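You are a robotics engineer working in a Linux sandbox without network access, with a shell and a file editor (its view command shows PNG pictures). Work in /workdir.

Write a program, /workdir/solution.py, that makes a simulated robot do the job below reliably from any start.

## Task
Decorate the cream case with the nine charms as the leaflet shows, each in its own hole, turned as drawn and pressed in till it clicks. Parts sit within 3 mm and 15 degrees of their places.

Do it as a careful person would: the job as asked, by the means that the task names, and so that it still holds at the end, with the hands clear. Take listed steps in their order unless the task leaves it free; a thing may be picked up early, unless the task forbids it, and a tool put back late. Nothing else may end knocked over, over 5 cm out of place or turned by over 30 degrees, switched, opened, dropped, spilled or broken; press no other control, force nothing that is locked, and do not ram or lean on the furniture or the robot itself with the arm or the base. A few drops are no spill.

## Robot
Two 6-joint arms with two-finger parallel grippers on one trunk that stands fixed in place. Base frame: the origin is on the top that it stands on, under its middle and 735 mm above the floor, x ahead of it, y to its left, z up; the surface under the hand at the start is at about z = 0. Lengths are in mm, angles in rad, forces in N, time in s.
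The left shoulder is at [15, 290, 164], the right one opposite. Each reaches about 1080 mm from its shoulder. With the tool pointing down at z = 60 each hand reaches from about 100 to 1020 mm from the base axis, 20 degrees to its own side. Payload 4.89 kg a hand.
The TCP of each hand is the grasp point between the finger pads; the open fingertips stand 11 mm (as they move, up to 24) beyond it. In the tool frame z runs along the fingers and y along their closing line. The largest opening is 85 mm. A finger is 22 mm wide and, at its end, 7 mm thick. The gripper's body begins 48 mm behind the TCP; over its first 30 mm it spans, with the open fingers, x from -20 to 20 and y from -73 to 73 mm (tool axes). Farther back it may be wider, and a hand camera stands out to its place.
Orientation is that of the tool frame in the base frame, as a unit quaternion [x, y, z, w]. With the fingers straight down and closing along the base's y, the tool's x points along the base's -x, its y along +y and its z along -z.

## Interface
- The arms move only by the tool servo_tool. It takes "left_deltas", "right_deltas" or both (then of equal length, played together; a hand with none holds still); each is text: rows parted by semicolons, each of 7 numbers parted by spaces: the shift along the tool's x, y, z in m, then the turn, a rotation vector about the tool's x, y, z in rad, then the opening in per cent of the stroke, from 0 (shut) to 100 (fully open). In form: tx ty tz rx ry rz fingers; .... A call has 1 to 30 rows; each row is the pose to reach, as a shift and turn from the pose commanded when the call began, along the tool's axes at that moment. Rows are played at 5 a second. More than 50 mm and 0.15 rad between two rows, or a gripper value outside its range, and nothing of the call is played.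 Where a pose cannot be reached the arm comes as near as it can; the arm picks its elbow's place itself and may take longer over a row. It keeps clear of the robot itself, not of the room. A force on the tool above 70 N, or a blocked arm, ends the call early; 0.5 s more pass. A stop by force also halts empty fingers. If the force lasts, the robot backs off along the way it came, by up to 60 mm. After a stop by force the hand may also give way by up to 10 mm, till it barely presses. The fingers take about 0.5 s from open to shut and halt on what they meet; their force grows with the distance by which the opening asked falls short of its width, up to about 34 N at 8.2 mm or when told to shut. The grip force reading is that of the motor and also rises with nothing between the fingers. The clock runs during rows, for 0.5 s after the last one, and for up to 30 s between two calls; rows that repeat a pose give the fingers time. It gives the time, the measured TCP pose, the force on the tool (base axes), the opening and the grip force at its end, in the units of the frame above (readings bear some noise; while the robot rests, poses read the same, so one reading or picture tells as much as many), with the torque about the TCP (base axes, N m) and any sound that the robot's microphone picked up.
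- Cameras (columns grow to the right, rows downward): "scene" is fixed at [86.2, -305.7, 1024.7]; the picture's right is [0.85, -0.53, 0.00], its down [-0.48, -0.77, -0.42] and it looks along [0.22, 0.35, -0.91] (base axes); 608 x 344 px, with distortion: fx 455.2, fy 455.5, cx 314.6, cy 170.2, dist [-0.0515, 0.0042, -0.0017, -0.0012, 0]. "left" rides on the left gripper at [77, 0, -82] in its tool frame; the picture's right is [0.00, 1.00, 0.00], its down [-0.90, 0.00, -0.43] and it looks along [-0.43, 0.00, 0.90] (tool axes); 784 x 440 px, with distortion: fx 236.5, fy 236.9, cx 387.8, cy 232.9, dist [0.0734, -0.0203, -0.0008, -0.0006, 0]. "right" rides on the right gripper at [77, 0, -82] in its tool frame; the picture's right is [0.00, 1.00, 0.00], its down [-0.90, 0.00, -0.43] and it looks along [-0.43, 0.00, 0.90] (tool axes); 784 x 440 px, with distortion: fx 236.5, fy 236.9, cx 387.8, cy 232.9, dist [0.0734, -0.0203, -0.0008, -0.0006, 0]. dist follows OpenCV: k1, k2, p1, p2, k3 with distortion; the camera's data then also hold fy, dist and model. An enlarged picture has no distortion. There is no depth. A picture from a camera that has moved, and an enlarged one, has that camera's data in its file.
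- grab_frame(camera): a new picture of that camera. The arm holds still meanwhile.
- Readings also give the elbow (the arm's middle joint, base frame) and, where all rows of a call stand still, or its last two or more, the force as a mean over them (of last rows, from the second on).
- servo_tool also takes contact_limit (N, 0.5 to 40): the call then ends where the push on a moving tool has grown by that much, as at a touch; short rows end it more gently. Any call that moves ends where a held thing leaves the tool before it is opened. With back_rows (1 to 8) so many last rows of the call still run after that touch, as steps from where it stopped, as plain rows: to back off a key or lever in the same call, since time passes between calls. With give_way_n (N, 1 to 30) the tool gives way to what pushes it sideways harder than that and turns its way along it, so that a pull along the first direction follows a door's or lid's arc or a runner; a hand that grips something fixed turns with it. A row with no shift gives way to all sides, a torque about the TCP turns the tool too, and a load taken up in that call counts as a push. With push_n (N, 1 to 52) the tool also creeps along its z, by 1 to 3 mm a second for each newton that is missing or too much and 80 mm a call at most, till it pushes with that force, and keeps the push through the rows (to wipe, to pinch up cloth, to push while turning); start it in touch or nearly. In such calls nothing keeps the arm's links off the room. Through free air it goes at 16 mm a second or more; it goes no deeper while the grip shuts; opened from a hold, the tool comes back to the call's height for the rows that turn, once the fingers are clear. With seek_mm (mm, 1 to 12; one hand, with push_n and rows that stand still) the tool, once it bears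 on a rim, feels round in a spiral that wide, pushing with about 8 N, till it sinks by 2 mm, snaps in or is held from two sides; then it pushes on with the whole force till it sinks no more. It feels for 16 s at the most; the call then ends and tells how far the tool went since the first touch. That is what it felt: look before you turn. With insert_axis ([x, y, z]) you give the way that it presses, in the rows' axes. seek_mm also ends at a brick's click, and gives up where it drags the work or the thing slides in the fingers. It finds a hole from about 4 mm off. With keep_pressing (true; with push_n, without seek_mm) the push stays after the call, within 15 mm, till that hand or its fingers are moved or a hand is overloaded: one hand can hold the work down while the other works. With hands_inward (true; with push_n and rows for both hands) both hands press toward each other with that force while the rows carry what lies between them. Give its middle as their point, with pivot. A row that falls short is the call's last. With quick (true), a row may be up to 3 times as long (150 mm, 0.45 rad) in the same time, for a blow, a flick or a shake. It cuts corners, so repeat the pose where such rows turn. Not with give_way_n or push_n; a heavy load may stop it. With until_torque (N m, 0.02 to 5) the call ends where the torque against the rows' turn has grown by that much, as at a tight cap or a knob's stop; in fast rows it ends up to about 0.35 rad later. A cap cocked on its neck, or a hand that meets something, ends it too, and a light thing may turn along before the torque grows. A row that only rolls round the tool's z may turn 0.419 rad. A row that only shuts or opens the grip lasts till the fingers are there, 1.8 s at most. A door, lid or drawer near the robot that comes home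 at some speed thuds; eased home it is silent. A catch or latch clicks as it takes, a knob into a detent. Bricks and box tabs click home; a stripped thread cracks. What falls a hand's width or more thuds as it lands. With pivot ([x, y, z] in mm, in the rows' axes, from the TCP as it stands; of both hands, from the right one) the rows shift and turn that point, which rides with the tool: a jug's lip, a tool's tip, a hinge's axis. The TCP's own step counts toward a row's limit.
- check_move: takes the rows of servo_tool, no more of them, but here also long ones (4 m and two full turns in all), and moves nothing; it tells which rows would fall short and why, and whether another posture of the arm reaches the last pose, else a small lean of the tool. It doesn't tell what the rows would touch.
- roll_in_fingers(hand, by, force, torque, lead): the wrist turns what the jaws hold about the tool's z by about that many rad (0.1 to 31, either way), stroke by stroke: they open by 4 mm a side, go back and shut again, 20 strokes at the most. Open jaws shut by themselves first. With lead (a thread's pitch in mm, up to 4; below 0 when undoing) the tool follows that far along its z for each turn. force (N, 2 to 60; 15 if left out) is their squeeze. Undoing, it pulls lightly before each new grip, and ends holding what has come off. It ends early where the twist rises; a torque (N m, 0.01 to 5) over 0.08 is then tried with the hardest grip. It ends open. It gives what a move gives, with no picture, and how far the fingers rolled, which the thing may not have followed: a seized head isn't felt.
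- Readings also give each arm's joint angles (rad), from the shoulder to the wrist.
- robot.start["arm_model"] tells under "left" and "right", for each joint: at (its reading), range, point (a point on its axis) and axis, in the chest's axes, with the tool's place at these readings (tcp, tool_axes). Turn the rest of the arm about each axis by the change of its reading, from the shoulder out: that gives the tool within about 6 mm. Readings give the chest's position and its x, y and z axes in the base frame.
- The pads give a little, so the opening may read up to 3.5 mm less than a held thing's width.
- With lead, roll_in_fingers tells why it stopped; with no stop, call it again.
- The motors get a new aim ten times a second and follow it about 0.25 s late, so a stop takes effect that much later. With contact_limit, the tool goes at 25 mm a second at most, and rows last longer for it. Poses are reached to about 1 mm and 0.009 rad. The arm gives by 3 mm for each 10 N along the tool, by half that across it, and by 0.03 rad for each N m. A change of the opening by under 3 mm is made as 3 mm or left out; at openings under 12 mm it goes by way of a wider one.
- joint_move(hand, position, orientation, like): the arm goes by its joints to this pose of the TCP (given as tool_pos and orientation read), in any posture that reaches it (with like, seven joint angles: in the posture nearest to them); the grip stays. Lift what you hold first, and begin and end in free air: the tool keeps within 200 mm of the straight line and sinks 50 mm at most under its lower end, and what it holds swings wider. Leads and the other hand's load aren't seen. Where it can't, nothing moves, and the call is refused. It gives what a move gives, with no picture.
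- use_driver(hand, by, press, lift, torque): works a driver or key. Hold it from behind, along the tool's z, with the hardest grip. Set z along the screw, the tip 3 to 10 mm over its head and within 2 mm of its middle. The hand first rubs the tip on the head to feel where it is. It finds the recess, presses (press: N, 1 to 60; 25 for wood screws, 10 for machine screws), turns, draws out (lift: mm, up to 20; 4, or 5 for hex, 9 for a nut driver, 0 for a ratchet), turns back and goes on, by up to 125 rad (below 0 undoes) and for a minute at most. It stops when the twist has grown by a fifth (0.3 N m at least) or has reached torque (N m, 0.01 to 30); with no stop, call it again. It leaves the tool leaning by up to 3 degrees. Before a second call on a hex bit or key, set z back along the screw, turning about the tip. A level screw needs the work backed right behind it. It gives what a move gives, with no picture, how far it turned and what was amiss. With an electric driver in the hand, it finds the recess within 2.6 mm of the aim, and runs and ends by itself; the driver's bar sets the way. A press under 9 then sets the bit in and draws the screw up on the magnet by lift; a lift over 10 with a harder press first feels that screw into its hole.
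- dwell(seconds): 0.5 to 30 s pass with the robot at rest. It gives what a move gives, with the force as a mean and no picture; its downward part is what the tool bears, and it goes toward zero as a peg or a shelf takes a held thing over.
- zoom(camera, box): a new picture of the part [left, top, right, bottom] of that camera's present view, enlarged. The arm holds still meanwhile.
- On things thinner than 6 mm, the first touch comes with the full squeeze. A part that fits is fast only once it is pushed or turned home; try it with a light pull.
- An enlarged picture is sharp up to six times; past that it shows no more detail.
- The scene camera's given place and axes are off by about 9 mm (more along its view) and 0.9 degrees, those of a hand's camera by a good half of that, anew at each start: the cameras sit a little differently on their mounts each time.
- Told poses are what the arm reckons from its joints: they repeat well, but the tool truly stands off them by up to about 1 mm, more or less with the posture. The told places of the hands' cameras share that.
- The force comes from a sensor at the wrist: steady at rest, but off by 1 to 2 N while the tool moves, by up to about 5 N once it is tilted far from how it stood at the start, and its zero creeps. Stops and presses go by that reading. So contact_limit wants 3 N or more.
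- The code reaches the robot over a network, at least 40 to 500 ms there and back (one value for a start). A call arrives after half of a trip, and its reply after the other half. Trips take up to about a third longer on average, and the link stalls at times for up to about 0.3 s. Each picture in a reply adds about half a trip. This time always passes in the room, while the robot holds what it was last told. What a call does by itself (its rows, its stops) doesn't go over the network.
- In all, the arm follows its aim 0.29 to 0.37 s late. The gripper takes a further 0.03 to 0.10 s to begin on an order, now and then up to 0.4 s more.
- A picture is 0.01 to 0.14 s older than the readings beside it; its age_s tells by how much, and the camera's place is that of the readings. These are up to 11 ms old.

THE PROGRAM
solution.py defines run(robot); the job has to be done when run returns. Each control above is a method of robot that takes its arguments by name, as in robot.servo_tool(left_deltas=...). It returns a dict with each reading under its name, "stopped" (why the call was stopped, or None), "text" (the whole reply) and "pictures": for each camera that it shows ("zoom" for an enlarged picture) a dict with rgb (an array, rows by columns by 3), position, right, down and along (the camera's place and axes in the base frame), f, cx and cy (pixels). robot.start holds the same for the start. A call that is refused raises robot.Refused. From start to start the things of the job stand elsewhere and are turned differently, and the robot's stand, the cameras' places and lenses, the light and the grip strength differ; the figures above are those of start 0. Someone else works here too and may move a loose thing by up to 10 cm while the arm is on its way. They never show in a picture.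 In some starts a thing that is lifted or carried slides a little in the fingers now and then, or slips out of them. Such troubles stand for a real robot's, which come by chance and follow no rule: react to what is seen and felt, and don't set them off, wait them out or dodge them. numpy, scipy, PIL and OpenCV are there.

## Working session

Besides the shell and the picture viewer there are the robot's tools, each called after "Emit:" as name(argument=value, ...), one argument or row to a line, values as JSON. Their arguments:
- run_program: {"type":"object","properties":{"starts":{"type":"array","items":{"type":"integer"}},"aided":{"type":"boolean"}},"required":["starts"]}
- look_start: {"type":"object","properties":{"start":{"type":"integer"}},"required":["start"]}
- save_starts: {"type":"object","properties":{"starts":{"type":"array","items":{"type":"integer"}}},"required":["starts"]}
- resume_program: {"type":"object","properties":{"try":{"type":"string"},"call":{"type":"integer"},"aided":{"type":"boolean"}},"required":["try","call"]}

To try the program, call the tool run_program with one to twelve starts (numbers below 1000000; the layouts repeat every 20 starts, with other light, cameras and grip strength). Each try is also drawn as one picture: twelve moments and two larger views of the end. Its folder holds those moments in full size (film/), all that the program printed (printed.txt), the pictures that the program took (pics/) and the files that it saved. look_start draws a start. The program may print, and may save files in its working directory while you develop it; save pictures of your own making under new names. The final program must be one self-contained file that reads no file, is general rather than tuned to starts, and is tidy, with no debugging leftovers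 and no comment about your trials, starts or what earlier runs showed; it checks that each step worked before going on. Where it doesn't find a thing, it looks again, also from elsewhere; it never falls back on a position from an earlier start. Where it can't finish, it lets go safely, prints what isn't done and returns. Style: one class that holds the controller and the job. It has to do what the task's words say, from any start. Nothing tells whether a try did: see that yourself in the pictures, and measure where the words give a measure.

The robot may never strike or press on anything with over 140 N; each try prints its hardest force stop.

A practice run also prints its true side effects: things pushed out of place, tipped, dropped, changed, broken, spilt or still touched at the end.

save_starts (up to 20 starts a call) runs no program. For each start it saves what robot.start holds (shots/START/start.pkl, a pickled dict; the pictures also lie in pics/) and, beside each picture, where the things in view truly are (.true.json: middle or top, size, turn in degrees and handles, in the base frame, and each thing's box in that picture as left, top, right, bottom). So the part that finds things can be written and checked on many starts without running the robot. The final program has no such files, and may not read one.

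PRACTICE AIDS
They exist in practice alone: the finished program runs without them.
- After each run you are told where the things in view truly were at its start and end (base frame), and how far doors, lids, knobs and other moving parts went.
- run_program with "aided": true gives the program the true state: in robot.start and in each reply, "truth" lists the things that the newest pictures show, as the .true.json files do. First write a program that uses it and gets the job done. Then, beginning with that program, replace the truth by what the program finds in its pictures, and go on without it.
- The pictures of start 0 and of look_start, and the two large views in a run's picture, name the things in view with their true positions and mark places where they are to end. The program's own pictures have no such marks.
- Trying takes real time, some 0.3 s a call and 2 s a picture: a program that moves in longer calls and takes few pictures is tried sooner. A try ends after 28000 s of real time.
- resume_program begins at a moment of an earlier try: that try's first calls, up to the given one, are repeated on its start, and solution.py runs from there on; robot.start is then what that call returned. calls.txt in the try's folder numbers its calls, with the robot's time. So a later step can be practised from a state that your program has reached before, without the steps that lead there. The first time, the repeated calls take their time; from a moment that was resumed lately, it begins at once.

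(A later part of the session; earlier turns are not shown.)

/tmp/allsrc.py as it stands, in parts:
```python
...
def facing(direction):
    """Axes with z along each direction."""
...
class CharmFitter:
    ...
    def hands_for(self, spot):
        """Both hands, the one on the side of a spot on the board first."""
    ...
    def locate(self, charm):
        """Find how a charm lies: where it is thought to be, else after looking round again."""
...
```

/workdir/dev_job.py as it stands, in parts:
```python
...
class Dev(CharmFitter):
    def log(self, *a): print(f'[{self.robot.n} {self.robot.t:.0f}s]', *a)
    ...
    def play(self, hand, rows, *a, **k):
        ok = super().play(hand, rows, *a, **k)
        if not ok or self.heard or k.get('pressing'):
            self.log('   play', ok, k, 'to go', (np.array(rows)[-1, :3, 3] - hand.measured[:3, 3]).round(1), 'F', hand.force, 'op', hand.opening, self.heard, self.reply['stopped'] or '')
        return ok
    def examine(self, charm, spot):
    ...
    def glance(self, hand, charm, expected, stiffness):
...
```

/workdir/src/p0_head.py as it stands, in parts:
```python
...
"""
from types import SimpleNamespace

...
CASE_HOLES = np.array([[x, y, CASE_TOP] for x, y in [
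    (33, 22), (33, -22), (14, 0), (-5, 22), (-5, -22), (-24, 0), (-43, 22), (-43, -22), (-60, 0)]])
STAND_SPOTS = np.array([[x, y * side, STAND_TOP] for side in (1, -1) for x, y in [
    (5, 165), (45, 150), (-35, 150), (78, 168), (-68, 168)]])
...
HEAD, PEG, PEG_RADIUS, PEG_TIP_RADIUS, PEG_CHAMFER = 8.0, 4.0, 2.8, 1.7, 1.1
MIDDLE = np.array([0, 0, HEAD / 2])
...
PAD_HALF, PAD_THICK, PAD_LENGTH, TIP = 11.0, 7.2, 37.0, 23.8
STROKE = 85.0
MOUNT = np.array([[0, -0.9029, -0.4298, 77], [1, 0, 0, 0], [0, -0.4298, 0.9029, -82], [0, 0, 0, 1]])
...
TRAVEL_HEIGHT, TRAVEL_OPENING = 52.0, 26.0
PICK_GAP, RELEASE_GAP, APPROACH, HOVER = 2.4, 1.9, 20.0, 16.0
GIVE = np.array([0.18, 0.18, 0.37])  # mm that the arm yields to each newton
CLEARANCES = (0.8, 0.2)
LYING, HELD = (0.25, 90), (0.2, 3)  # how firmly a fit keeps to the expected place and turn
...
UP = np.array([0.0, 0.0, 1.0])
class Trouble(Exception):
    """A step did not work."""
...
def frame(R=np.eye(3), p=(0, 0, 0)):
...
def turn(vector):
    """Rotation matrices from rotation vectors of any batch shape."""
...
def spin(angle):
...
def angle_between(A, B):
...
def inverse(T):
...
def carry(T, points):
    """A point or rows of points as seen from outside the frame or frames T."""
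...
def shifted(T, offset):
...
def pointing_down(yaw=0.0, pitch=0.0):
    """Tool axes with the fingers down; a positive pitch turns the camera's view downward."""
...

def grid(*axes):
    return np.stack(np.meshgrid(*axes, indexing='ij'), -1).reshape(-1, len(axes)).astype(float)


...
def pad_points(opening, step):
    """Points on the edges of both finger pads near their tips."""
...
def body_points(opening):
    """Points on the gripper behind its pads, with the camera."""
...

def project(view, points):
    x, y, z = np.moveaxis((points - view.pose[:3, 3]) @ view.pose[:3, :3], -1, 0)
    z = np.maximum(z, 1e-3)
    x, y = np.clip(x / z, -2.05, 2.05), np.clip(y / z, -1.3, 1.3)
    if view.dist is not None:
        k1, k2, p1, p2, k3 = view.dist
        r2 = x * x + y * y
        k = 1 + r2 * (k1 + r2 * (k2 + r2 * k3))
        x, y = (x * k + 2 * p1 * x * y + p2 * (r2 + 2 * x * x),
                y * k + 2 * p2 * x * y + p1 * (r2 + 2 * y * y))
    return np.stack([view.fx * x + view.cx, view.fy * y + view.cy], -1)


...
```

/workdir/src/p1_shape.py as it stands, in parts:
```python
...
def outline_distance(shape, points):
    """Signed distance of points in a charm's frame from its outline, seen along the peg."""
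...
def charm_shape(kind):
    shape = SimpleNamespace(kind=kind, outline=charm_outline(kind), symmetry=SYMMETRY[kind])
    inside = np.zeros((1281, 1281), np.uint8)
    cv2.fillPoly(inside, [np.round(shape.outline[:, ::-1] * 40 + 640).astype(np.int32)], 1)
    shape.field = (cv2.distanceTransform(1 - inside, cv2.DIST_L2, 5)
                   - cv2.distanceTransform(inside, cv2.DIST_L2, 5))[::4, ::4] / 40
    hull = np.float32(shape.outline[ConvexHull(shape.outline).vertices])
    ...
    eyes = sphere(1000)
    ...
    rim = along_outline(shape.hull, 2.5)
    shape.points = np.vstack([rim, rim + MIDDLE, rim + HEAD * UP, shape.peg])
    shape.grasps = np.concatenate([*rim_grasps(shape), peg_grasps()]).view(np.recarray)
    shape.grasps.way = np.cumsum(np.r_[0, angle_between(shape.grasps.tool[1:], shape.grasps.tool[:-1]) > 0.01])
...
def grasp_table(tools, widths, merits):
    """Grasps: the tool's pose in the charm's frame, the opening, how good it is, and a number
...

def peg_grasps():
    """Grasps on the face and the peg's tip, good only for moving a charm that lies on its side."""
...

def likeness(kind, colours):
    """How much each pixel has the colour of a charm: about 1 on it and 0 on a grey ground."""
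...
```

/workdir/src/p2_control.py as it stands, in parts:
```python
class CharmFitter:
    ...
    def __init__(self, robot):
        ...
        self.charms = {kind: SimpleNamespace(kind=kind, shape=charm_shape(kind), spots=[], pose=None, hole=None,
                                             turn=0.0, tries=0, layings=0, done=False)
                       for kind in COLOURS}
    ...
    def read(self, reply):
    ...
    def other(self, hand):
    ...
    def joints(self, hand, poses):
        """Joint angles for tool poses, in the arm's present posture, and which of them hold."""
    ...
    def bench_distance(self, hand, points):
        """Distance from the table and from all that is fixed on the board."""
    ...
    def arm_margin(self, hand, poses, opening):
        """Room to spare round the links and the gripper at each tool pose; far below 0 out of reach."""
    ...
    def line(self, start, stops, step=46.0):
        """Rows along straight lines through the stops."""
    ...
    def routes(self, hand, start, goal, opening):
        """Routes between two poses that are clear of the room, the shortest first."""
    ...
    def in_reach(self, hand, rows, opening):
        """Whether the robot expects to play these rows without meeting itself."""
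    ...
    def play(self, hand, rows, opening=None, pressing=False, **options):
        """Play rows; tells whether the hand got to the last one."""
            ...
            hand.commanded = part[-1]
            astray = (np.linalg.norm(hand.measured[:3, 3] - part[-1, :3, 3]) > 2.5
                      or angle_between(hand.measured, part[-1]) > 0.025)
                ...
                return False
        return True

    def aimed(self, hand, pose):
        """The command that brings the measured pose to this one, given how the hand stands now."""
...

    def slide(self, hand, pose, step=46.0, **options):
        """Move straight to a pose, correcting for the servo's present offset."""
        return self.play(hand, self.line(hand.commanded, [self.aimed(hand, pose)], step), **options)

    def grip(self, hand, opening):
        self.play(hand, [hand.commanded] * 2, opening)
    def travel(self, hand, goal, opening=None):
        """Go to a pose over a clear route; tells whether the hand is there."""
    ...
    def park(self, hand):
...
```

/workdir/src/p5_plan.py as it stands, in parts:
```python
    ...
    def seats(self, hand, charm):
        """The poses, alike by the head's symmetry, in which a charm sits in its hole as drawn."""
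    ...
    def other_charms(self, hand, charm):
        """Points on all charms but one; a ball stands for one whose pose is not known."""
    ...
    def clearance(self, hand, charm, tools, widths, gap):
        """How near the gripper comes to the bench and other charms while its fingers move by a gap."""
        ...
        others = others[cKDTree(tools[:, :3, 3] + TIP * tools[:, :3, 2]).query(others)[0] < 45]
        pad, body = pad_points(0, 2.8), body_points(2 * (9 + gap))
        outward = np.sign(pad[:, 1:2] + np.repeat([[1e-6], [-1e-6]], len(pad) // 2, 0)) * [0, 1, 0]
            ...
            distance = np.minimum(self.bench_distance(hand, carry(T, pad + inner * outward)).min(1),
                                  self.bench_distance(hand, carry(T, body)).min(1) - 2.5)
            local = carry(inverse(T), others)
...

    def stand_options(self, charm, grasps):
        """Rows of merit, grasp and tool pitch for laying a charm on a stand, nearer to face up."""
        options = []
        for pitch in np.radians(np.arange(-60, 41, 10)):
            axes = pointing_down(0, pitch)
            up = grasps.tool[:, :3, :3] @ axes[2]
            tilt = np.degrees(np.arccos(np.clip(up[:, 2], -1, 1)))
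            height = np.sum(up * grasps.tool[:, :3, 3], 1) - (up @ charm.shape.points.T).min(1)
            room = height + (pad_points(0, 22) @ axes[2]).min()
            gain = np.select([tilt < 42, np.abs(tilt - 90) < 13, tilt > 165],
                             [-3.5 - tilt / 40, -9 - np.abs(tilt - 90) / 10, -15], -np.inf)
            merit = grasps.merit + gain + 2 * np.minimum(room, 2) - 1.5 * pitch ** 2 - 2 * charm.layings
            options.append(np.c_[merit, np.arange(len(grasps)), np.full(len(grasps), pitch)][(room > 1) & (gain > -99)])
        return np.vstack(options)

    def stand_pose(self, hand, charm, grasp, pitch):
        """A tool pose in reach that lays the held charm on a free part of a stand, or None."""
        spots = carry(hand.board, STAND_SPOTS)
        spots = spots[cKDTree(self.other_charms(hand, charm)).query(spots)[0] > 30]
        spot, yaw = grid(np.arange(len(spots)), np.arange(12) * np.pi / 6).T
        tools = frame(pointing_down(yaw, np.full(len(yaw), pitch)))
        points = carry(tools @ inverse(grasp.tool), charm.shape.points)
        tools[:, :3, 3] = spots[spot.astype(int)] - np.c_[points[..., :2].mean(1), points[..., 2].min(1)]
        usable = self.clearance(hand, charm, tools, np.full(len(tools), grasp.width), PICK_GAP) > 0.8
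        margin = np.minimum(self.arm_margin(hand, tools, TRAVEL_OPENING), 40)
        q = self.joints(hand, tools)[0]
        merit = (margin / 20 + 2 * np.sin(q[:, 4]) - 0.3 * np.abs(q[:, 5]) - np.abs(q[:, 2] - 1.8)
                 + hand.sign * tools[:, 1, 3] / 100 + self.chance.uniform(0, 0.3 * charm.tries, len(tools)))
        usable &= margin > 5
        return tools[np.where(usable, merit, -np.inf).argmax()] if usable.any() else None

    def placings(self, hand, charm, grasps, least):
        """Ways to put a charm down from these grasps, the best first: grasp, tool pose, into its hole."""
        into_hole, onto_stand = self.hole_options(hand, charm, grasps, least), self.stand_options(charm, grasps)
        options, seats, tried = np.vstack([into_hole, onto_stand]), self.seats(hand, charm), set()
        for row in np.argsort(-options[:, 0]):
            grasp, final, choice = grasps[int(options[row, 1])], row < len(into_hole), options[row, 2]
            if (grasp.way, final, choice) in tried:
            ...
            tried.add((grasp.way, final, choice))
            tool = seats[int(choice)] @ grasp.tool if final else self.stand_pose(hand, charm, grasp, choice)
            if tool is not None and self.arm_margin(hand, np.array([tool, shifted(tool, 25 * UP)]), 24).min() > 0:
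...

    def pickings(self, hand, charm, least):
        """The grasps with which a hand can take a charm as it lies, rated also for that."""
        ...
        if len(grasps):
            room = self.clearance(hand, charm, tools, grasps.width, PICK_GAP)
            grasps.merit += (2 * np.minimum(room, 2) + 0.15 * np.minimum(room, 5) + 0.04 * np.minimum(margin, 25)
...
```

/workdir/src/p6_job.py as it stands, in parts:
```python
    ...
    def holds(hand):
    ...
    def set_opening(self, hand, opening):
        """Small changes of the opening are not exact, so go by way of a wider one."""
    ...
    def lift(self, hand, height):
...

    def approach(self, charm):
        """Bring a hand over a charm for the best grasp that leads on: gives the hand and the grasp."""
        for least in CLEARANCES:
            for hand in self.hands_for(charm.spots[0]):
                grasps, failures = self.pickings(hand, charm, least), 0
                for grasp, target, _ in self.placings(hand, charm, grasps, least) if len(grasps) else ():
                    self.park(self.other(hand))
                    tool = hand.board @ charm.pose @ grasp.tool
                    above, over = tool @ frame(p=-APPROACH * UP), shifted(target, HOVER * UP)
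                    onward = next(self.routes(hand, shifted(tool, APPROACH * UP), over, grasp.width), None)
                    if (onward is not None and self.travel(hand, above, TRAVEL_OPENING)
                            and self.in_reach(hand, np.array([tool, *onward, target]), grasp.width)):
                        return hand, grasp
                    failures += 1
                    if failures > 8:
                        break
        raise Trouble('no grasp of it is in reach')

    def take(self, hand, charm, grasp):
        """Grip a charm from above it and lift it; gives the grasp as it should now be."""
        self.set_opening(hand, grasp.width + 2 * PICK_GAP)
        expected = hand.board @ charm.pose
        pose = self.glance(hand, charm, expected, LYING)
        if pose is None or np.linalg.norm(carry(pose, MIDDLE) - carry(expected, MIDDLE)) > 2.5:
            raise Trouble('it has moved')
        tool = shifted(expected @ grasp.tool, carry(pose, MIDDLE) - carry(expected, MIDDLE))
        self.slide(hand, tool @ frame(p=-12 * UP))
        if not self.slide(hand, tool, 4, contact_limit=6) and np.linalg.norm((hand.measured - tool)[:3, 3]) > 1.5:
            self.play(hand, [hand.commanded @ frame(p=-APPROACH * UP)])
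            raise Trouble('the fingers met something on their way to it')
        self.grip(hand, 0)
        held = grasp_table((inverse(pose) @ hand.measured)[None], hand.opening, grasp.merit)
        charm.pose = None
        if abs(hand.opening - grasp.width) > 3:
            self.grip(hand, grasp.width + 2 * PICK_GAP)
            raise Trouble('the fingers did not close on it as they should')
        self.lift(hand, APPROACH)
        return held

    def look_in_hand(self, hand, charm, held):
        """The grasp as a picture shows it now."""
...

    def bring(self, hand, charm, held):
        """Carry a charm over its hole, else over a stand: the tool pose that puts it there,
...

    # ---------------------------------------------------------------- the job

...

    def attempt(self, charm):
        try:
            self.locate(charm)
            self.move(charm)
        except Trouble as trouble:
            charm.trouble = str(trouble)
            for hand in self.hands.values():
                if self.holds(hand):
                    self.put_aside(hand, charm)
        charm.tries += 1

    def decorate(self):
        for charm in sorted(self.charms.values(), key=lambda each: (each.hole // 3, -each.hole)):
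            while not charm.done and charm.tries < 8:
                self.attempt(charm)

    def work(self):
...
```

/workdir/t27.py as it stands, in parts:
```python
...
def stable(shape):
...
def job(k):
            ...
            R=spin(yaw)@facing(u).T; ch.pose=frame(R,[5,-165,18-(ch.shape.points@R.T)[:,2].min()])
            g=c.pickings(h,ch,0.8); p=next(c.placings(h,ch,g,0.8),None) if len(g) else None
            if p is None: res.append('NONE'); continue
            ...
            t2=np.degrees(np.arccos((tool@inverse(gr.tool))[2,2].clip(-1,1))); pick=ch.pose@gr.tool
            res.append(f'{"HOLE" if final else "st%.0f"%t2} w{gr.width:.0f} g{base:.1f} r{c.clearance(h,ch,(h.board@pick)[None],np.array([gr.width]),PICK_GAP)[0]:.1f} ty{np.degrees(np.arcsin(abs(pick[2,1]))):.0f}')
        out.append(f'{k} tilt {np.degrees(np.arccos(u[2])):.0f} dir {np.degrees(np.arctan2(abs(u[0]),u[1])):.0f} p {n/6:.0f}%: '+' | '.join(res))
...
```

```bash
cd /workdir && python - <<'E'
import re
def sub(f, old, new, cnt=1):
    s=open(f).read(); assert old in s, (f, old); open(f,'w').write(s.replace(old,new) if cnt==0 else s.replace(old,new,cnt))
def between(f, a, b, new):
    s=open(f).read(); i=s.index(a); j=s.index(b,i) if b else len(s); open(f,'w').write(s[:i]+new+s[j:])
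between('src/p1_shape.py','def peg_grasps','def likeness','''def face_grasps(shape):
    """Grasps on the two faces of the head, short of the peg, for a charm that lies on its side."""
    side, yaw, aside, short = grid([1, -1], np.radians(np.arange(0, 360, 15)), [0, 4, -4, 7, -7], [3.8, 4.6, 5.6]).T
    R = spin(yaw) @ turn(side[:, None] * [np.pi / 2, 0, 0])
    tools = frame(R, MIDDLE - (R @ np.c_[aside, np.zeros(len(R)), TIP + short][..., None])[..., 0])
    cells = grid(*[np.arange(-11, 11.1, 0.5)] * 2, [0])
    x, _, z = np.moveaxis(carry(inverse(tools), cells[outline_distance(shape, cells) < 0]), -1, 0)
    area = ((np.abs(x) < PAD_HALF - 1) & (z < TIP - 0.7)).sum(1) / 4
    merit = np.minimum(0.8 * np.sqrt(area), 4) + np.minimum(short - 3.8, 0.8) - 0.06 * np.abs(aside)
    return grasp_table(tools, HEAD, merit)[area > 8]


''')
sub('src/p1_shape.py','peg_grasps()]','face_grasps(shape)]')
between('src/p5_plan.py','    def stand_options','    def placings','''    def stand_options(self, charm, grasps):
        """Rows of merit, grasp and lean of the tool for laying a charm on a stand, nearer to face up."""
        options = []
        for lean, axes in enumerate(lay_down_axes()):
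            up = grasps.tool[:, :3, :3] @ axes[2]
            tilt = np.degrees(np.arccos(np.clip(up[:, 2], -1, 1)))
            height = np.sum(up * grasps.tool[:, :3, 3], 1) - (up @ charm.shape.points.T).min(1)
            room = height + (pad_points(2 * LAY_GAP, 22) @ axes[2]).min() - abs(axes[2, 1]) * grasps.width / 2
            gain = np.select([tilt < 53, tilt < 105], [-2 - tilt / 30, -12 - np.abs(tilt - 85) / 15], -26)
            merit = (grasps.merit + gain + 0.6 * np.minimum(room - 2, 0) - 2 * np.arccos(-axes[2, 2]) ** 2
                     - 2 * charm.layings)
            options.append(np.c_[merit, np.arange(len(grasps)), np.full(len(grasps), lean)][room > -5])
        return np.vstack(options)

    def free_spots(self, hand, charm):
        spots = carry(hand.board, STAND_SPOTS)
        return spots[cKDTree(self.other_charms(hand, charm)).query(spots)[0] > 30]

    def stand_pose(self, hand, charm, grasp, axes):
        """A tool pose in reach that lays the held charm on a free part of a stand, or None."""
        spots = self.free_spots(hand, charm)
        spot, yaw = grid(np.arange(len(spots)), np.arange(12) * np.pi / 6).T
        tools = frame(spin(yaw) @ axes)
        points = carry(tools @ inverse(grasp.tool), charm.shape.points)
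        pads = (pad_points(grasp.width + 2 * LAY_GAP, 22) @ axes[2]).min()
        lowest = np.minimum(points[..., 2].min(1), pads - 1.5)
        tools[:, :3, 3] = spots[spot.astype(int)] - np.c_[points[..., :2].mean(1), lowest]
        usable = self.clearance(hand, charm, tools, np.full(len(tools), grasp.width), LAY_GAP) > 1
        margin = np.minimum(self.arm_margin(hand, tools, TRAVEL_OPENING), 40)
        q = self.joints(hand, tools)[0]
        merit = (margin / 20 + 2 * np.sin(q[:, 4]) - 0.3 * np.abs(q[:, 5]) - np.abs(q[:, 2] - 1.8)
                 + hand.sign * tools[:, 1, 3] / 100 + self.chance.uniform(0, 0.3 * charm.tries, len(tools)))
        usable &= margin > 5
        return tools[np.where(usable, merit, -np.inf).argmax()] if usable.any() else None

''')
sub('src/p5_plan.py',"""row < len(into_hole), options[row, 2]""","""row < len(into_hole), int(options[row, 2])""")
sub('src/p5_plan.py',"""seats[int(choice)] @ grasp.tool if final else self.stand_pose(hand, charm, grasp, choice)""","""seats[choice] @ grasp.tool if final else self.stand_pose(hand, charm, grasp, lay_down_axes()[choice])""")
sub('src/p5_plan.py',"def pickings(self, hand, charm, least):","def pickings(self, hand, charm, gap, least):")
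sub('src/p5_plan.py',"grasps.width, PICK_GAP)","grasps.width, gap)")
sub('src/p0_head.py',"def grid(*axes):",'''def lay_down_axes():
    """Tool axes for laying a charm down: leaning along the pads, or across them."""
    pitch, roll = np.radians(np.vstack([grid(np.arange(-60, 41, 10), [0]), grid([-20, 0, 20], [-48, -40, 40, 48])])).T
    return pointing_down(0 * pitch, pitch) @ turn(roll[:, None] * [1, 0, 0])


def grid(*axes):''')
sub('src/p0_head.py',"PICK_GAP, RELEASE_GAP, APPROACH, HOVER = 2.4, 1.9, 20.0, 16.0","RELEASE_GAP, LAY_GAP, APPROACH, HOVER = 1.9, 3.2, 20.0, 16.0")
sub('src/p0_head.py',"CLEARANCES = (0.8, 0.2)","PICK_ROOM = [(2.4, 0.8), (1.5, 0.5), (1.0, -0.2)]  # gap to each pad, and least clearance round the fingers")
between('src/p2_control.py','    def aimed','    def grip','''    def slide(self, hand, pose, step=46.0, **options):
        return self.play(hand, self.line(hand.commanded, [pose], step), **options)

''')
between('src/p2_control.py',"            astray = (",'        return True\n','''            missed = 0 if pressing else max(np.linalg.norm((hand.measured - part[-1])[:3, 3]),
                                            100 * angle_between(hand.measured, part[-1]))
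            if reply['stopped'] or missed > 1.4:
                hand.commanded = hand.measured
            if reply['stopped'] or missed > 3:
                return False
''')
E
sed -i 's/g=c.pickings(h,ch,0.8)/g=c.pickings(h,ch,2.4,0.8)/; s/PICK_GAP/2.4/g' t27.py t22.py
export OMP_NUM_THREADS=1 OPENBLAS_NUM_THREADS=1; time python t27.py | grep -v "HOLE.*HOLE.*HOLE"; python t22.py | grep -v "HOLE w .* grip [345]"
```

```text
flower tilt 90 dir 90 p 43%: st40 w18 g3.8 r3.8 ty0 | st40 w18 g3.8 r3.8 ty0 | st40 w18 g3.8 r3.8 ty0
flower tilt 179 dir 64 p 27%: st100 w18 g1.5 r2.0 ty0 | st100 w18 g1.5 r2.0 ty0 | st100 w18 g1.5 r2.0 ty0
star tilt 90 dir 72 p 44%: st40 w18 g3.8 r5.0 ty2 | st40 w18 g3.8 r5.0 ty2 | st40 w18 g3.8 r5.0 ty2
star tilt 180 dir 22 p 27%: st100 w18 g2.1 r2.0 ty0 | st100 w18 g3.0 r2.2 ty0 | st100 w18 g3.0 r1.9 ty0
heart tilt 90 dir 48 p 28%: st90 w8 g4.8 r9.0 ty0 | st90 w8 g4.8 r9.0 ty0 | st90 w8 g4.8 r9.0 ty0
heart tilt 90 dir 180 p 18%: st50 w18 g3.5 r2.8 ty0 | st50 w18 g3.5 r2.8 ty0 | st50 w18 g3.5 r2.8 ty0
heart tilt 90 dir 109 p 1%: st30 w17 g4.3 r4.7 ty1 | st30 w17 g4.3 r4.7 ty1 | st30 w17 g4.3 r4.7 ty1
heart tilt 180 dir 73 p 25%: st90 w17 g1.5 r2.0 ty0 | st90 w17 g1.5 r2.0 ty0 | st100 w17 g2.7 r1.5 ty0
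diamond tilt 90 dir 54 p 51%: st90 w8 g3.8 r8.0 ty0 | st90 w8 g3.8 r8.0 ty0 | st90 w8 g3.8 r8.0 ty0
diamond tilt 179 dir 54 p 23%: st100 w20 g3.0 r2.0 ty0 | st100 w15 g3.0 r1.9 ty0 | st100 w15 g3.0 r1.9 ty0
raindrop tilt 90 dir 116 p 35%: st90 w8 g4.8 r7.3 ty0 | st90 w8 g4.8 r7.3 ty0 | st90 w8 g4.8 r7.3 ty0
raindrop tilt 90 dir 5 p 6%: st50 w14 g4.5 r2.3 ty5 | st50 w14 g4.5 r2.3 ty5 | st50 w14 g4.5 r2.3 ty5
raindrop tilt 90 dir 47 p 4%: st50 w15 g3.1 r4.1 ty4 | st50 w15 g3.1 r4.1 ty4 | st50 w15 g3.1 r4.1 ty4
raindrop tilt 90 dir 27 p 2%: st50 w15 g3.8 r4.0 ty3 | st50 w15 g3.8 r4.0 ty3 | st50 w15 g3.8 r4.0 ty3
raindrop tilt 180 dir 179 p 25%: st100 w14 g3.2 r1.6 ty0 | st100 w15 g2.4 r1.5 ty0 | st100 w14 g3.2 r1.6 ty0
clover tilt 90 dir 0 p 42%: st50 w16 g4.7 r3.8 ty0 | st50 w16 g4.7 r3.8 ty0 | st50 w16 g4.7 r3.8 ty0
clover tilt 179 dir 40 p 28%: st100 w18 g2.0 r1.6 ty0 | st100 w18 g2.0 r1.6 ty0 | st100 w18 g2.0 r1.6 ty0
hexagon tilt 90 dir 30 p 45%: st50 w18 g4.2 r2.6 ty0 | st50 w18 g4.2 r2.6 ty0 | st50 w18 g4.2 r2.6 ty0
hexagon tilt 179 dir 0 p 26%: st100 w18 g2.5 r2.0 ty1 | st100 w18 g2.5 r2.0 ty1 | st100 w18 g2.5 r2.0 ty1
sun tilt 90 dir 15 p 41%: st50 w17 g4.5 r3.5 ty0 | st50 w17 g4.5 r3.5 ty0 | st20 w17 g4.7 r2.7 ty0
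sun tilt 179 dir 53 p 28%: st100 w18 g3.0 r2.0 ty0 | st100 w18 g3.0 r2.0 ty0 | st100 w18 g3.0 r2.1 ty0
arrow tilt 90 dir 135 p 22%: st40 w16 g4.8 r3.7 ty5 | st40 w16 g4.8 r3.7 ty5 | st40 w16 g4.8 r3.7 ty5
arrow tilt 90 dir 63 p 16%: st50 w18 g3.4 r3.2 ty7 | st50 w18 g3.4 r3.2 ty7 | st50 w18 g3.4 r3.2 ty7
arrow tilt 90 dir 0 p 7%: st40 w18 g4.3 r3.7 ty0 | st40 w18 g4.3 r3.7 ty0 | st40 w18 g4.3 r3.7 ty0
arrow tilt 180 dir 44 p 26%: st100 w16 g2.6 r1.9 ty0 | st100 w18 g3.0 r2.0 ty0 | st100 w18 g3.0 r2.0 ty0
init 3.872352361679077 {'heart': 61618, 'star': 57542, 'flower': 64280, 'clover': 61536, 'raindrop': 64100, 'diamond': 52240, 'arrow': 65480, 'sun': 88800, 'hexagon': 62928}
173
0 heart tilt 29 HOLE w 17.9 grip 2.1 room 2.9/2.3 lean 9/20 0.1s
0 raindrop tilt 90 stand 50 w 18.2 grip 2.4 room 0.9/2.3 lean 8/40 0.1s
0 arrow tilt 50 HOLE w 18.3 grip 0.7 room 1.9/1.7 lean 22/30 0.1s
1 heart tilt 30 HOLE w 17.9 grip 2.8 room 2.1/1.9 lean 10/20 0.1s
2 flower tilt 179 stand 100 w 16.3 grip 1.6 room 1.7/1.5 lean 60/20 0.2s
2 sun tilt 179 stand 100 w 18.0 grip 3.0 room 1.8/2.2 lean 61/20 0.3s
3 star tilt 29 HOLE w 18.2 grip 1.8 room 2.8/1.9 lean 9/20 0.2s
3 raindrop tilt 89 stand 50 w 17.4 grip 0.7 room 1.0/2.1 lean 11/50 1.2s
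3 arrow tilt 179 stand 100 w 15.9 grip 3.1 room 2.2/1.7 lean 49/30 0.2s
4 diamond tilt 90 at [-105.  190.   13.] NO PLAN 0
4 raindrop tilt 37 HOLE w 15.4 grip -0.7 room 2.2/2.4 lean 13/30 0.1s
5 flower tilt 54 HOLE w 18.1 grip 2.0 room 4.8/2.3 lean 14/40 0.1s
5 heart tilt 90 stand 90 w 8.0 grip 4.8 room 8.6/9.0 lean 4/0 2.5s
6 flower tilt 53 HOLE w 17.9 grip 0.8 room 2.6/2.3 lean 15/40 0.2s
6 heart tilt 29 HOLE w 17.3 grip 1.0 room 2.2/2.6 lean 10/30 0.1s
6 raindrop tilt 0 HOLE w 14.5 grip 2.6 room 2.2/2.2 lean 0/0 0.3s
7 heart tilt 30 HOLE w 15.6 grip 1.7 room 0.9/1.6 lean 23/10 0.1s
7 clover tilt 31 HOLE w 15.6 grip 1.6 room 2.1/1.8 lean 1/30 0.2s
8 heart tilt 29 HOLE w 17.3 grip 2.2 room 1.7/1.3 lean 29/0 0.1s
8 hexagon tilt 90 stand 30 w 17.6 grip 3.8 room 3.6/2.1 lean 50/10 0.1s
8 arrow tilt 1 HOLE w 17.8 grip 2.6 room 4.1/1.6 lean 30/30 0.2s
9 raindrop tilt 1 HOLE w 18.6 grip 2.5 room 3.0/2.3 lean 19/20 0.2s
9 clover tilt 89 stand 90 w 15.6 grip 4.7 room 2.3/1.6 lean 31/30 0.3s
11 flower tilt 90 stand 30 w 18.1 grip 3.8 room 4.5/2.1 lean 50/10 0.1s
11 heart tilt 28 HOLE w 17.3 grip 2.2 room 2.0/1.5 lean 28/0 0.1s
12 flower tilt 49 HOLE w 18.1 grip 2.9 room 2.0/3.5 lean 49/0 0.1s
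12 heart tilt 9 HOLE w 16.7 grip 1.5 room 2.5/1.5 lean 9/0 0.1s
12 diamond tilt 92 stand 90 w 8.0 grip 3.8 room 4.9/9.0 lean 25/0 0.9s
12 clover tilt 179 stand 100 w 18.4 grip 2.0 room 2.2/1.5 lean 60/20 0.2s
12 sun tilt 180 stand 100 w 18.0 grip 3.0 room 2.3/2.2 lean 60/20 0.2s
13 heart tilt 31 HOLE w 16.8 grip 0.1 room 1.1/3.8 lean 26/20 0.1s
13 raindrop tilt 90 stand 50 w 18.6 grip 3.4 room 2.3/2.7 lean 10/40 0.1s
13 clover tilt 0 HOLE w 15.6 grip 2.2 room 6.6/2.3 lean 20/20 0.5s
13 sun tilt 179 stand 100 w 18.0 grip 3.0 room 2.4/2.2 lean 61/20 0.2s
14 star tilt 91 stand 50 w 18.0 grip 2.3 room 5.6/2.5 lean 10/40 0.4s
14 heart tilt 30 HOLE w 17.9 grip 2.8 room 2.8/1.9 lean 10/20 0.1s
14 arrow tilt 91 stand 40 w 15.9 grip 4.8 room 3.6/3.3 lean 21/30 0.1s
15 heart tilt 89 at [  84. -217.   13.] NO PLAN 0
16 star tilt 40 HOLE w 18.3 grip 1.9 room 3.1/2.3 lean 20/20 0.1s
16 clover tilt 179 stand 100 w 18.4 grip 2.0 room 1.8/1.5 lean 60/20 0.2s
17 star tilt 30 stand 40 w 18.3 grip 2.4 room 1.7/7.9 lean 40/30 0.1s
17 heart tilt 90 stand 90 w 8.0 grip 2.1 room 1.2/9.0 lean 15/0 0.4s
18 heart tilt 31 HOLE w 17.9 grip 1.8 room 2.1/2.6 lean 21/10 0.2s
19 flower tilt 90 stand 30 w 18.1 grip 3.8 room 4.3/2.1 lean 50/10 0.1s
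19 heart tilt 29 HOLE w 17.7 grip 1.7 room 1.2/3.1 lean 29/0 0.2s
19 clover tilt 56 HOLE w 15.6 grip 1.0 room 1.8/2.3 lean 16/40 0.1s
--
real	0m40.656s
user	1m9.422s
sys	0m0.536s
/workdir/t22.py:25: RuntimeWarning: invalid value encountered in arccos
  lean=np.degrees(np.arccos(-pick[2,2])); l2=np.degrees(np.arccos(-tool[2,2])); t2=np.degrees(np.arccos((tool@inverse(gr.tool))[2,2].clip(-1,1)))
/workdir/t22.py:25: RuntimeWarning: invalid value encountered in arccos
  lean=np.degrees(np.arccos(-pick[2,2])); l2=np.degrees(np.arccos(-tool[2,2])); t2=np.degrees(np.arccos((tool@inverse(gr.tool))[2,2].clip(-1,1)))
```

```bash
cd /workdir && cat > t29.py <<'E'
from t27 import *
np.set_printoptions(suppress=True,precision=1)
ch=c.charms['raindrop']; ch.hole=4; h=c.hands['right']
u=[o[0] for o in stable(ch.shape) if abs(o[0][2])<0.1 and o[1]>100][0]
R=facing(u).T; ch.pose=frame(R,[5,-165,18-(ch.shape.points@R.T)[:,2].min()])
g=c.pickings(h,ch,2.4,0.8); print(len(g),(g.width==8).sum())
o=c.stand_options(ch,g); o=o[np.argsort(-o[:,0])]
seen=set()
for m,i,l in o[:3000]:
    gr=g[int(i)]
    if (gr.way,l) in seen: continue
    seen.add((gr.way,l)); ax=lay_down_axes()[int(l)]
    print(round(m,1),gr.width,round(gr.merit,1),l,ax[2],c.stand_pose(h,ch,gr,ax) is not None)
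    if len(seen)>12: break
E
python t29.py
```

```text
157 157
5.8 8.0 10.4 16.0 [ 0.   0.6 -0.8] False
5.8 8.0 10.4 17.0 [ 0.  -0.6 -0.8] False
5.4 8.0 10.2 16.0 [ 0.   0.6 -0.8] False
5.4 8.0 10.2 17.0 [ 0.  -0.6 -0.8] False
5.4 8.0 10.0 17.0 [ 0.  -0.6 -0.8] False
5.4 8.0 10.0 16.0 [ 0.   0.6 -0.8] False
5.2 8.0 10.2 21.0 [ 0.3 -0.6 -0.7] False
5.2 8.0 10.2 12.0 [-0.3  0.6 -0.7] False
5.2 8.0 9.8 17.0 [ 0.  -0.6 -0.8] False
5.2 8.0 9.8 16.0 [ 0.   0.6 -0.8] False
4.8 8.0 10.0 15.0 [ 0.   0.7 -0.7] False
4.8 8.0 10.0 18.0 [ 0.  -0.7 -0.7] False
4.8 8.0 10.0 12.0 [-0.3  0.6 -0.7] False
```

```bash
cd /workdir && cat > ed.py <<'E'
def sub(f, old, new, cnt=1):
    s=open(f).read(); assert old in s, (f, old); open(f,'w').write(s.replace(old,new) if cnt==0 else s.replace(old,new,cnt))
def between(f, a, b, new):
    s=open(f).read(); i=s.index(a); j=s.index(b,i) if b else len(s); open(f,'w').write(s[:i]+new+s[j:])
E
python - <<'E'
from ed import *
sub('src/p0_head.py','def project(view','''def lowest_reach(axes, openings):
    """The height of the hand's lowest point above the TCP with these axes, for each opening."""
    shut, wider = [np.r_[pad_points(opening, 22) @ axes[2], body_points(opening) @ axes[2] - BODY_MARGIN]
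                   for opening in (0, 1)]
    return (shut + np.multiply.outer(openings, wider - shut)).min(-1)


def project(view''')
sub('src/p0_head.py','STROKE = 85.0','STROKE, BODY_MARGIN = 85.0, 2.0')
sub('src/p5_plan.py',"pad, body = pad_points(0, 2.8), body_points(2 * (9 + gap))","pad, body, spread = pad_points(0, 2.8), body_points(2 * gap), body_points(2) - body_points(0)")
sub('src/p5_plan.py',"self.bench_distance(hand, carry(T, body)).min(1) - 2.5)","self.bench_distance(hand, carry(T, body + inner * spread)).min(1) - BODY_MARGIN)")
sub('src/p5_plan.py',"room = height + (pad_points(2 * LAY_GAP, 22) @ axes[2]).min() - abs(axes[2, 1]) * grasps.width / 2","room = height + lowest_reach(axes, grasps.width + 2 * LAY_GAP)")
sub('src/p5_plan.py',"""        pads = (pad_points(grasp.width + 2 * LAY_GAP, 22) @ axes[2]).min()
        lowest = np.minimum(points[..., 2].min(1), pads - 1.5)
""","""        lowest = np.minimum(points[..., 2].min(1), lowest_reach(axes, grasp.width + 2 * LAY_GAP) - 1.5)
""")
between('src/p6_job.py','    def approach','    def look_in_hand','''    def approach(self, charm):
        """Bring a hand over a charm for the best grasp that leads on: gives the hand and its plan."""
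        for gap, least in PICK_ROOM:
            for hand in self.hands_for(charm.spots[0]):
                grasps = self.pickings(hand, charm, gap, least)
                for grasp, target, final in islice(self.placings(hand, charm, grasps, 0.8), 10):
                    self.park(self.other(hand))
                    tool = hand.board @ charm.pose @ grasp.tool
                    above, over = tool @ frame(p=-APPROACH * UP), shifted(target, HOVER * UP)
                    onward = next(self.routes(hand, shifted(tool, APPROACH * UP), over, grasp.width), None)
                    if (onward is not None and self.travel(hand, above, TRAVEL_OPENING)
                            and self.in_reach(hand, np.array([tool, *onward, target]), grasp.width)):
                        return hand, SimpleNamespace(grasp=grasp, gap=gap, target=target, final=final)
        raise Trouble('no grasp of it is in reach')

    def take(self, hand, charm, grasp, gap):
        """Grip a charm from above it and lift it; gives the grasp as it should now be."""
        self.set_opening(hand, grasp.width + 2 * gap)
        expected = hand.board @ charm.pose
        pose = self.glance(hand, charm, expected, LYING)
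        if pose is None or np.linalg.norm(carry(pose, MIDDLE) - carry(expected, MIDDLE)) > 2.5:
            raise Trouble('it has moved')
        tool = shifted(expected @ grasp.tool, carry(pose, MIDDLE) - carry(expected, MIDDLE))
        charm.pose = None
        self.slide(hand, tool @ frame(p=-13 * UP))
        if not self.slide(hand, tool, 4, contact_limit=5):
            short = np.linalg.norm((hand.measured - tool)[:3, 3])
            self.slide(hand, hand.commanded @ frame(p=-(0.6 if short < 1.5 else APPROACH) * UP))
            if short >= 1.5:
                raise Trouble('the fingers met something on their way to it')
        held = inverse(pose) @ hand.measured
        self.grip(hand, grasp.width - 1.5)
        self.grip(hand, 0)
        if abs(hand.opening - grasp.width) > 3:
            self.release(hand, grasp.width + 2 * gap)
            raise Trouble('the fingers did not close on it as they should')
        self.lift(hand, APPROACH)
        return grasp_table(held[None], hand.opening, 0)

''')
between('src/p6_job.py','    def bring','    # ---------------------------------------------------------------- the job','''    def carry_to(self, hand, pose):
        """Take a held charm to a tool pose; tells whether there was a way."""
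        arrived = self.slide(hand, pose) if self.is_near(hand, pose) else self.travel(hand, pose)
        if not self.holds(hand):
            raise Trouble('it slipped out of the fingers')
        return arrived

    @staticmethod
    def is_near(hand, pose):
        return np.linalg.norm((pose - hand.measured)[:3, 3]) < 7 and angle_between(pose, hand.measured) < 0.2

    def push_home(self, hand, tool):
        """Push straight down from a tool pose until the peg clicks, then unload; tells whether it did."""
        axes = tool[:3, :3]
        for force in (20, 32):
            self.slide(hand, shifted(tool, -force * axes @ (GIVE * axes[2])), 2, pressing=True)
            clicked = 'snap' in self.heard
            if clicked:
                break
        self.slide(hand, shifted(tool, (hand.measured[2, 3] - tool[2, 3] + 0.3) * UP), pressing=True)
        return clicked

    def enter(self, hand, tool):
        """Lower the held charm's peg into its hole, feeling for it if need be; tells whether it is in."""
        self.slide(hand, shifted(tool, (PEG + 2.5) * UP), 5, contact_limit=6)
        self.slide(hand, shifted(tool, -UP), 1.5, pressing=True, contact_limit=8)
        return hand.measured[2, 3] - tool[2, 3] < 2.3

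    def release(self, hand, opening):
        self.grip(hand, opening)
        self.slide(hand, hand.commanded @ frame(p=-APPROACH * UP), 7)

    def lay_down(self, hand, charm, tool):
        if self.slide(hand, shifted(tool, 4 * UP), 6, contact_limit=4):
            self.slide(hand, tool, 1.5, contact_limit=3)
        spots = carry(hand.board, STAND_SPOTS)
        charm.spots = [STAND_SPOTS[np.linalg.norm(spots - carry(tool, TIP * UP), axis=1).argmin()] + 7 * UP]
        charm.layings += 1
        self.release(hand, hand.opening + 2 * LAY_GAP)

    def put_in(self, hand, charm, held):
        """Press a held charm into its hole, or lay it on a stand if it is not held well for that."""
        for _ in range(8):
            held = self.look_in_hand(hand, charm, held)
            for _, tool, final in self.placings(hand, charm, held, 0.1):
                over = shifted(tool, HOVER * UP)
                looked_there = self.is_near(hand, over)
                if self.carry_to(hand, over):
                    break
            else:
                raise Trouble('there is no way to put it down as it is held')
            if not final:
                return self.lay_down(hand, charm, tool)
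            if looked_there and self.enter(hand, tool):
                charm.clicked = self.push_home(hand, tool)
                self.release(hand, hand.opening + 2 * RELEASE_GAP)
                return self.inspect(hand, charm)
            self.slide(hand, over)
        raise Trouble('its peg does not find the hole')

    def move(self, charm):
        """Take a charm to its hole, or to a stand where it will lie better for that."""
        hand, plan = self.approach(charm)
        held = self.take(hand, charm, plan.grasp, plan.gap)
        charm.clicked = False
        if plan.final:
            self.put_in(hand, charm, held)
        elif self.carry_to(hand, shifted(plan.target, HOVER * UP)):
            self.lay_down(hand, charm, plan.target)
        else:
            raise Trouble('there is no way to the stand')

    def put_aside(self, hand, charm):
        """Lay a held charm on a stand by touch alone, however it sits in the fingers."""
        self.lift(hand, APPROACH)
        for spot in sorted(self.free_spots(hand, charm), key=lambda p: -hand.sign * p[1]):
            tool = frame(pointing_down(), spot + (TIP + 1) * UP)
            if self.holds(hand) and self.travel(hand, shifted(tool, 24 * UP)):
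                self.lay_down(hand, charm, tool)

    def press(self, charm):
        """Press on the face of a charm that stands in its hole with the shut fingers."""
        for hand in sorted(self.hands.values(), key=lambda each: each.parked):
            self.park(self.other(hand))
            tool = frame(pointing_down(), carry(self.seats(hand, charm)[0], (HEAD + TIP) * UP))
            if self.travel(hand, shifted(tool, HOVER * UP), 0):
                self.slide(hand, tool, 3, contact_limit=5)
                self.push_home(hand, tool)
                charm.clicked = True
                self.release(hand, 0)
                self.grip(hand, TRAVEL_OPENING)
                return self.inspect(hand, charm)
        raise Trouble('it cannot be reached to press it')

    def inspect(self, hand, charm):
        """Note a charm's pose from a new picture of its hole."""
        seat = self.seats(hand, charm)[0]
        pose = self.glance(hand, charm, seat, HELD)
        charm.pose = None if pose is None else inverse(hand.board) @ pose
        charm.spots = [CASE_HOLES[charm.hole] + MIDDLE]

    def is_seated(self, charm):
        """Whether a charm was last seen in its hole and turned as drawn."""
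        hand = self.hands['left']
        return (charm.pose is not None and angle_between(self.seats(hand, charm), hand.board @ charm.pose).min() < 0.17
                and np.linalg.norm(carry(charm.pose, MIDDLE) - CASE_HOLES[charm.hole] - MIDDLE) < 2)

''')
between('src/p6_job.py','    def attempt','    def decorate','''    def attempt(self, charm):
        try:
            self.locate(charm)
            if not self.is_seated(charm):
                self.move(charm)
            if self.is_seated(charm) and not charm.clicked:
                self.press(charm)
            charm.done = self.is_seated(charm)
        except Trouble as trouble:
            charm.trouble = str(trouble)
            for hand in self.hands.values():
                if self.holds(hand):
                    self.put_aside(hand, charm)
        charm.tries += 1

''')
sub('src/p0_head.py','from types import','from itertools import islice\nfrom types import')
sub('src/p2_control.py','layings=0, done=False)',"layings=0, clicked=False, done=False, trouble='')")
sub('src/p5_plan.py','''        into_hole, onto_stand = self''','''        if not len(grasps):
            return
        into_hole, onto_stand = self''')
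between('dev_job.py','    def approach','    def attempt','''    def approach(self, charm):
        hand, p = super().approach(charm); g = p.grasp; tool = hand.board @ charm.pose @ g.tool
        base = charm.shape.grasps.merit[np.abs(charm.shape.grasps.tool - g.tool).sum((1, 2)).argmin()]
        to = 'HOLE' if p.final else f'st{np.degrees(np.arccos((p.target @ inverse(g.tool))[2, 2].clip(-1, 1))):.0f}'
        self.log(' approach', hand.side, to, f'gap {p.gap} w {g.width:.1f} grip {base:.1f} lean {np.degrees(np.arccos(-tool[2,2])):.0f} slant {np.degrees(np.arccos(-g.tool[2,2].clip(-1, 1))):.0f} room {self.clearance(hand, charm, tool[None], np.array([g.width]), p.gap)[0]:.1f}')
        return hand, p
    def take(self, hand, *a):
        r = super().take(hand, *a); self.log('  took', hand.opening); return r
    def enter(self, hand, tool):
        r = super().enter(hand, tool); self.log('  enter', r, (hand.measured - tool)[:3, 3].round(1), hand.force); return r
    def push_home(self, hand, tool):
        r = super().push_home(hand, tool); self.log('  push', r, (hand.measured - tool)[:3, 3].round(1), hand.force); return r
    def lay_down(self, hand, charm, tool):
        self.log('  lay'); super().lay_down(hand, charm, tool)
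    def press(self, charm):
        self.log('  PRESS'); super().press(charm)
''')
between('dev_job.py',"        if not ok or self.heard","        return ok",'''        if not ok or self.heard not in ('', 'heard: snap'):
            why = self.reply['stopped'] or ' '.join(l for l in self.reply['text'].splitlines() if not l.startswith(('left', 'right', 'chest', 'time')))
            self.log('   play', ok, k, 'to go', (np.array(rows)[-1, :3, 3] - hand.measured[:3, 3]).round(1), 'F', hand.force, 'op', hand.opening, self.heard, why.replace('stopped in ', '').replace('the force on the tool changed by as much as was asked', 'CONTACT').split('; the comm')[0][:300])
''')
E
export OMP_NUM_THREADS=1 OPENBLAS_NUM_THREADS=1; python t27.py | grep "tilt 90" | grep "w8"; ./mk.sh dev_job.py
```

```text
flower tilt 90 dir 90 p 43%: st50 w8 g4.8 r9.0 ty0 | st50 w8 g4.8 r9.0 ty0 | st50 w8 g4.8 r9.0 ty0
heart tilt 90 dir 48 p 28%: st50 w8 g4.8 r8.6 ty0 | st50 w8 g4.8 r8.6 ty0 | st50 w8 g4.8 r8.6 ty0
diamond tilt 90 dir 54 p 51%: st50 w8 g3.8 r5.7 ty0 | st50 w8 g3.8 r5.7 ty0 | st50 w8 g3.8 r5.7 ty0
raindrop tilt 90 dir 116 p 35%: st50 w8 g4.8 r4.2 ty0 | st50 w8 g4.8 r4.2 ty0 | st50 w8 g4.8 r4.2 ty0
raindrop tilt 90 dir 5 p 6%: st50 w8 g4.7 r9.0 ty0 | st50 w8 g4.7 r9.0 ty0 | st50 w8 g4.7 r9.0 ty0
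raindrop tilt 90 dir 47 p 4%: st50 w8 g4.4 r9.0 ty0 | st50 w8 g4.4 r9.0 ty0 | st50 w8 g4.4 r9.0 ty0
raindrop tilt 90 dir 27 p 2%: st50 w8 g4.6 r9.0 ty0 | st50 w8 g4.6 r9.0 ty0 | st50 w8 g4.6 r9.0 ty0
clover tilt 90 dir 0 p 42%: st50 w8 g4.8 r9.0 ty0 | st50 w8 g4.8 r9.0 ty0 | st50 w8 g4.8 r9.0 ty0
hexagon tilt 90 dir 30 p 45%: st50 w8 g4.8 r9.0 ty0 | st50 w8 g4.8 r9.0 ty0 | st50 w8 g4.8 r9.0 ty0
arrow tilt 90 dir 63 p 16%: st50 w8 g4.5 r8.6 ty0 | st50 w8 g4.5 r8.6 ty0 | st50 w8 g4.5 r8.6 ty0
```

Emit:
run_program(
  starts=[0,12,5],
  aided=true,
)

```text
start 0: the program ran to its end; ended at 781 s after 897 calls; force stops 0; side effects: none; picture: runs/018_start0/film.png
truly, at the start (base frame, mm): red heart charm middle [269.0, -221.0, 12.0], turned 148.0 degrees; yellow star charm middle [282.0, 242.0, 12.0], turned 9.0 degrees; pink flower charm middle [209.0, 171.0, 12.0], turned -147.0 degrees; green clover charm middle [403.0, 223.0, 14.0], turned 154.0 degrees; blue raindrop charm middle [336.0, -214.0, 12.0], turned 176.0 degrees; purple diamond charm middle [413.0, 261.0, 12.0], turned -107.0 degrees; black arrow charm middle [451.0, -161.0, 14.0], turned 54.0 degrees; orange sun charm middle [240.0, 264.0, 12.0], turned 103.0 degrees; teal hexagon charm middle [215.0, -19.0, 12.0], turned 46.0 degrees; charm case leaflet middle [642.0, -65.0, 133.0], turned -84.0 degrees; cream charm case middle [340.0, 5.0, 25.0], turned -90.0 degrees; charm stand middle [345.0, 163.0, 12.0], turned -90.0 degrees; steel case form middle [340.0, 5.0, 17.0], turned -90.0 degrees; charm case board middle [340.0, 5.0, 3.0], turned -90.0 degrees; charm stand middle [345.0, -152.0, 12.0], turned -90.0 degrees
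truly, at the end (base frame, mm): red heart charm middle [373.0, 27.0, 34.0], turned -90.0 degrees; yellow star charm middle [373.0, -16.0, 34.0], turned -17.0 degrees; pink flower charm middle [354.0, 5.0, 34.0], turned -150.0 degrees; green clover charm middle [335.0, 27.0, 34.0], turned -1.0 degrees; blue raindrop charm middle [336.0, -17.0, 34.0], turned -89.0 degrees; purple diamond charm middle [316.0, 5.0, 34.0], turned -87.0 degrees; black arrow charm middle [298.0, 27.0, 34.0], turned -89.0 degrees; orange sun charm middle [297.0, -17.0, 34.0], turned 93.0 degrees; teal hexagon charm middle [280.0, 5.0, 34.0], turned 90.0 degrees; charm stand middle [345.0, 163.0, 12.0], turned -90.0 degrees; charm stand middle [345.0, -152.0, 12.0], turned -90.0 degrees

start 12: the program ran to its end; ended at 938 s after 802 calls; force stops 0; side effects: none; picture: runs/018_start12/film.png
truly, at the start (base frame, mm): red heart charm middle [359.0, -40.0, 12.0], turned -153.0 degrees; pink flower charm middle [188.0, -117.0, 14.0], turned 100.0 degrees; green clover charm middle [309.0, 353.0, 6.0], turned -96.0 degrees; blue raindrop charm middle [367.0, -167.0, 12.0], turned -24.0 degrees; black arrow charm middle [244.0, -176.0, 12.0], turned -30.0 degrees; orange sun charm middle [120.0, 227.0, 6.0], turned 46.0 degrees; charm case leaflet middle [569.0, -2.0, 133.0], turned -83.0 degrees; charm stand middle [295.0, -102.0, 12.0], turned -90.0 degrees; cream charm case middle [290.0, 55.0, 25.0], turned -90.0 degrees; steel case form middle [290.0, 55.0, 17.0], turned -90.0 degrees; charm case board middle [290.0, 55.0, 3.0], turned -90.0 degrees
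truly, at the end (base frame, mm): red heart charm middle [323.0, 77.0, 34.0], turned -88.0 degrees; yellow star charm middle [323.0, 33.0, 34.0], turned 54.0 degrees; pink flower charm middle [304.0, 55.0, 34.0], turned 91.0 degrees; green clover charm middle [285.0, 77.0, 34.0], turned 1.0 degrees; blue raindrop charm middle [286.0, 33.0, 34.0], turned -86.0 degrees; purple diamond charm middle [266.0, 55.0, 34.0], turned 91.0 degrees; black arrow charm middle [248.0, 77.0, 34.0], turned -89.0 degrees; orange sun charm middle [247.0, 33.0, 34.0], turned 151.0 degrees; teal hexagon charm middle [230.0, 55.0, 34.0], turned -89.0 degrees; charm stand middle [295.0, 213.0, 12.0], turned -90.0 degrees; charm stand middle [295.0, -102.0, 12.0], turned -90.0 degrees; charm case leaflet middle [569.0, -2.0, 133.0], turned -83.0 degrees

start 5: the program ran to its end; ended at 1213 s after 3194 calls; force stops 0; side effects: none; picture: runs/018_start5/film.png
truly, at the start (base frame, mm): red heart charm middle [493.0, -177.0, 5.0], turned 87.0 degrees; yellow star charm middle [338.0, 245.0, 12.0], turned 167.0 degrees; pink flower charm middle [249.0, -211.0, 14.0], turned -158.0 degrees; green clover charm middle [457.0, 240.0, 12.0], turned 66.0 degrees; blue raindrop charm middle [360.0, -245.0, 12.0], turned -145.0 degrees; purple diamond charm middle [212.0, 51.0, 12.0], turned -137.0 degrees; black arrow charm middle [401.0, -245.0, 12.0], turned 165.0 degrees; orange sun charm middle [195.0, 108.0, 6.0], turned -160.0 degrees; teal hexagon charm middle [230.0, 209.0, 12.0], turned 24.0 degrees; charm case leaflet middle [642.0, 45.0, 133.0], turned -84.0 degrees; charm stand middle [345.0, -152.0, 12.0], turned -90.0 degrees; cream charm case middle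 [340.0, 5.0, 25.0], turned -90.0 degrees; steel case form middle [340.0, 5.0, 17.0], turned -90.0 degrees; charm case board middle [340.0, 5.0, 3.0], turned -90.0 degrees; charm stand middle [345.0, 163.0, 12.0], turned -90.0 degrees
truly, at the end (base frame, mm): red heart charm middle [373.0, 27.0, 34.0], turned -90.0 degrees; yellow star charm middle [373.0, -18.0, 34.0], turned -161.0 degrees; pink flower charm middle [354.0, 5.0, 34.0], turned -150.0 degrees; green clover charm middle [335.0, 27.0, 34.0], turned 88.0 degrees; blue raindrop charm middle [336.0, -17.0, 34.0], turned -91.0 degrees; purple diamond charm middle [316.0, 5.0, 34.0], turned -91.0 degrees; black arrow charm middle [298.0, 27.0, 34.0], turned -89.0 degrees; orange sun charm middle [297.0, -17.0, 34.0], turned -60.0 degrees; teal hexagon charm middle [280.0, 5.0, 34.0], turned 31.0 degrees; charm stand middle [345.0, -152.0, 12.0], turned -90.0 degrees; charm stand middle [345.0, 163.0, 12.0], turned -90.0 degrees
```

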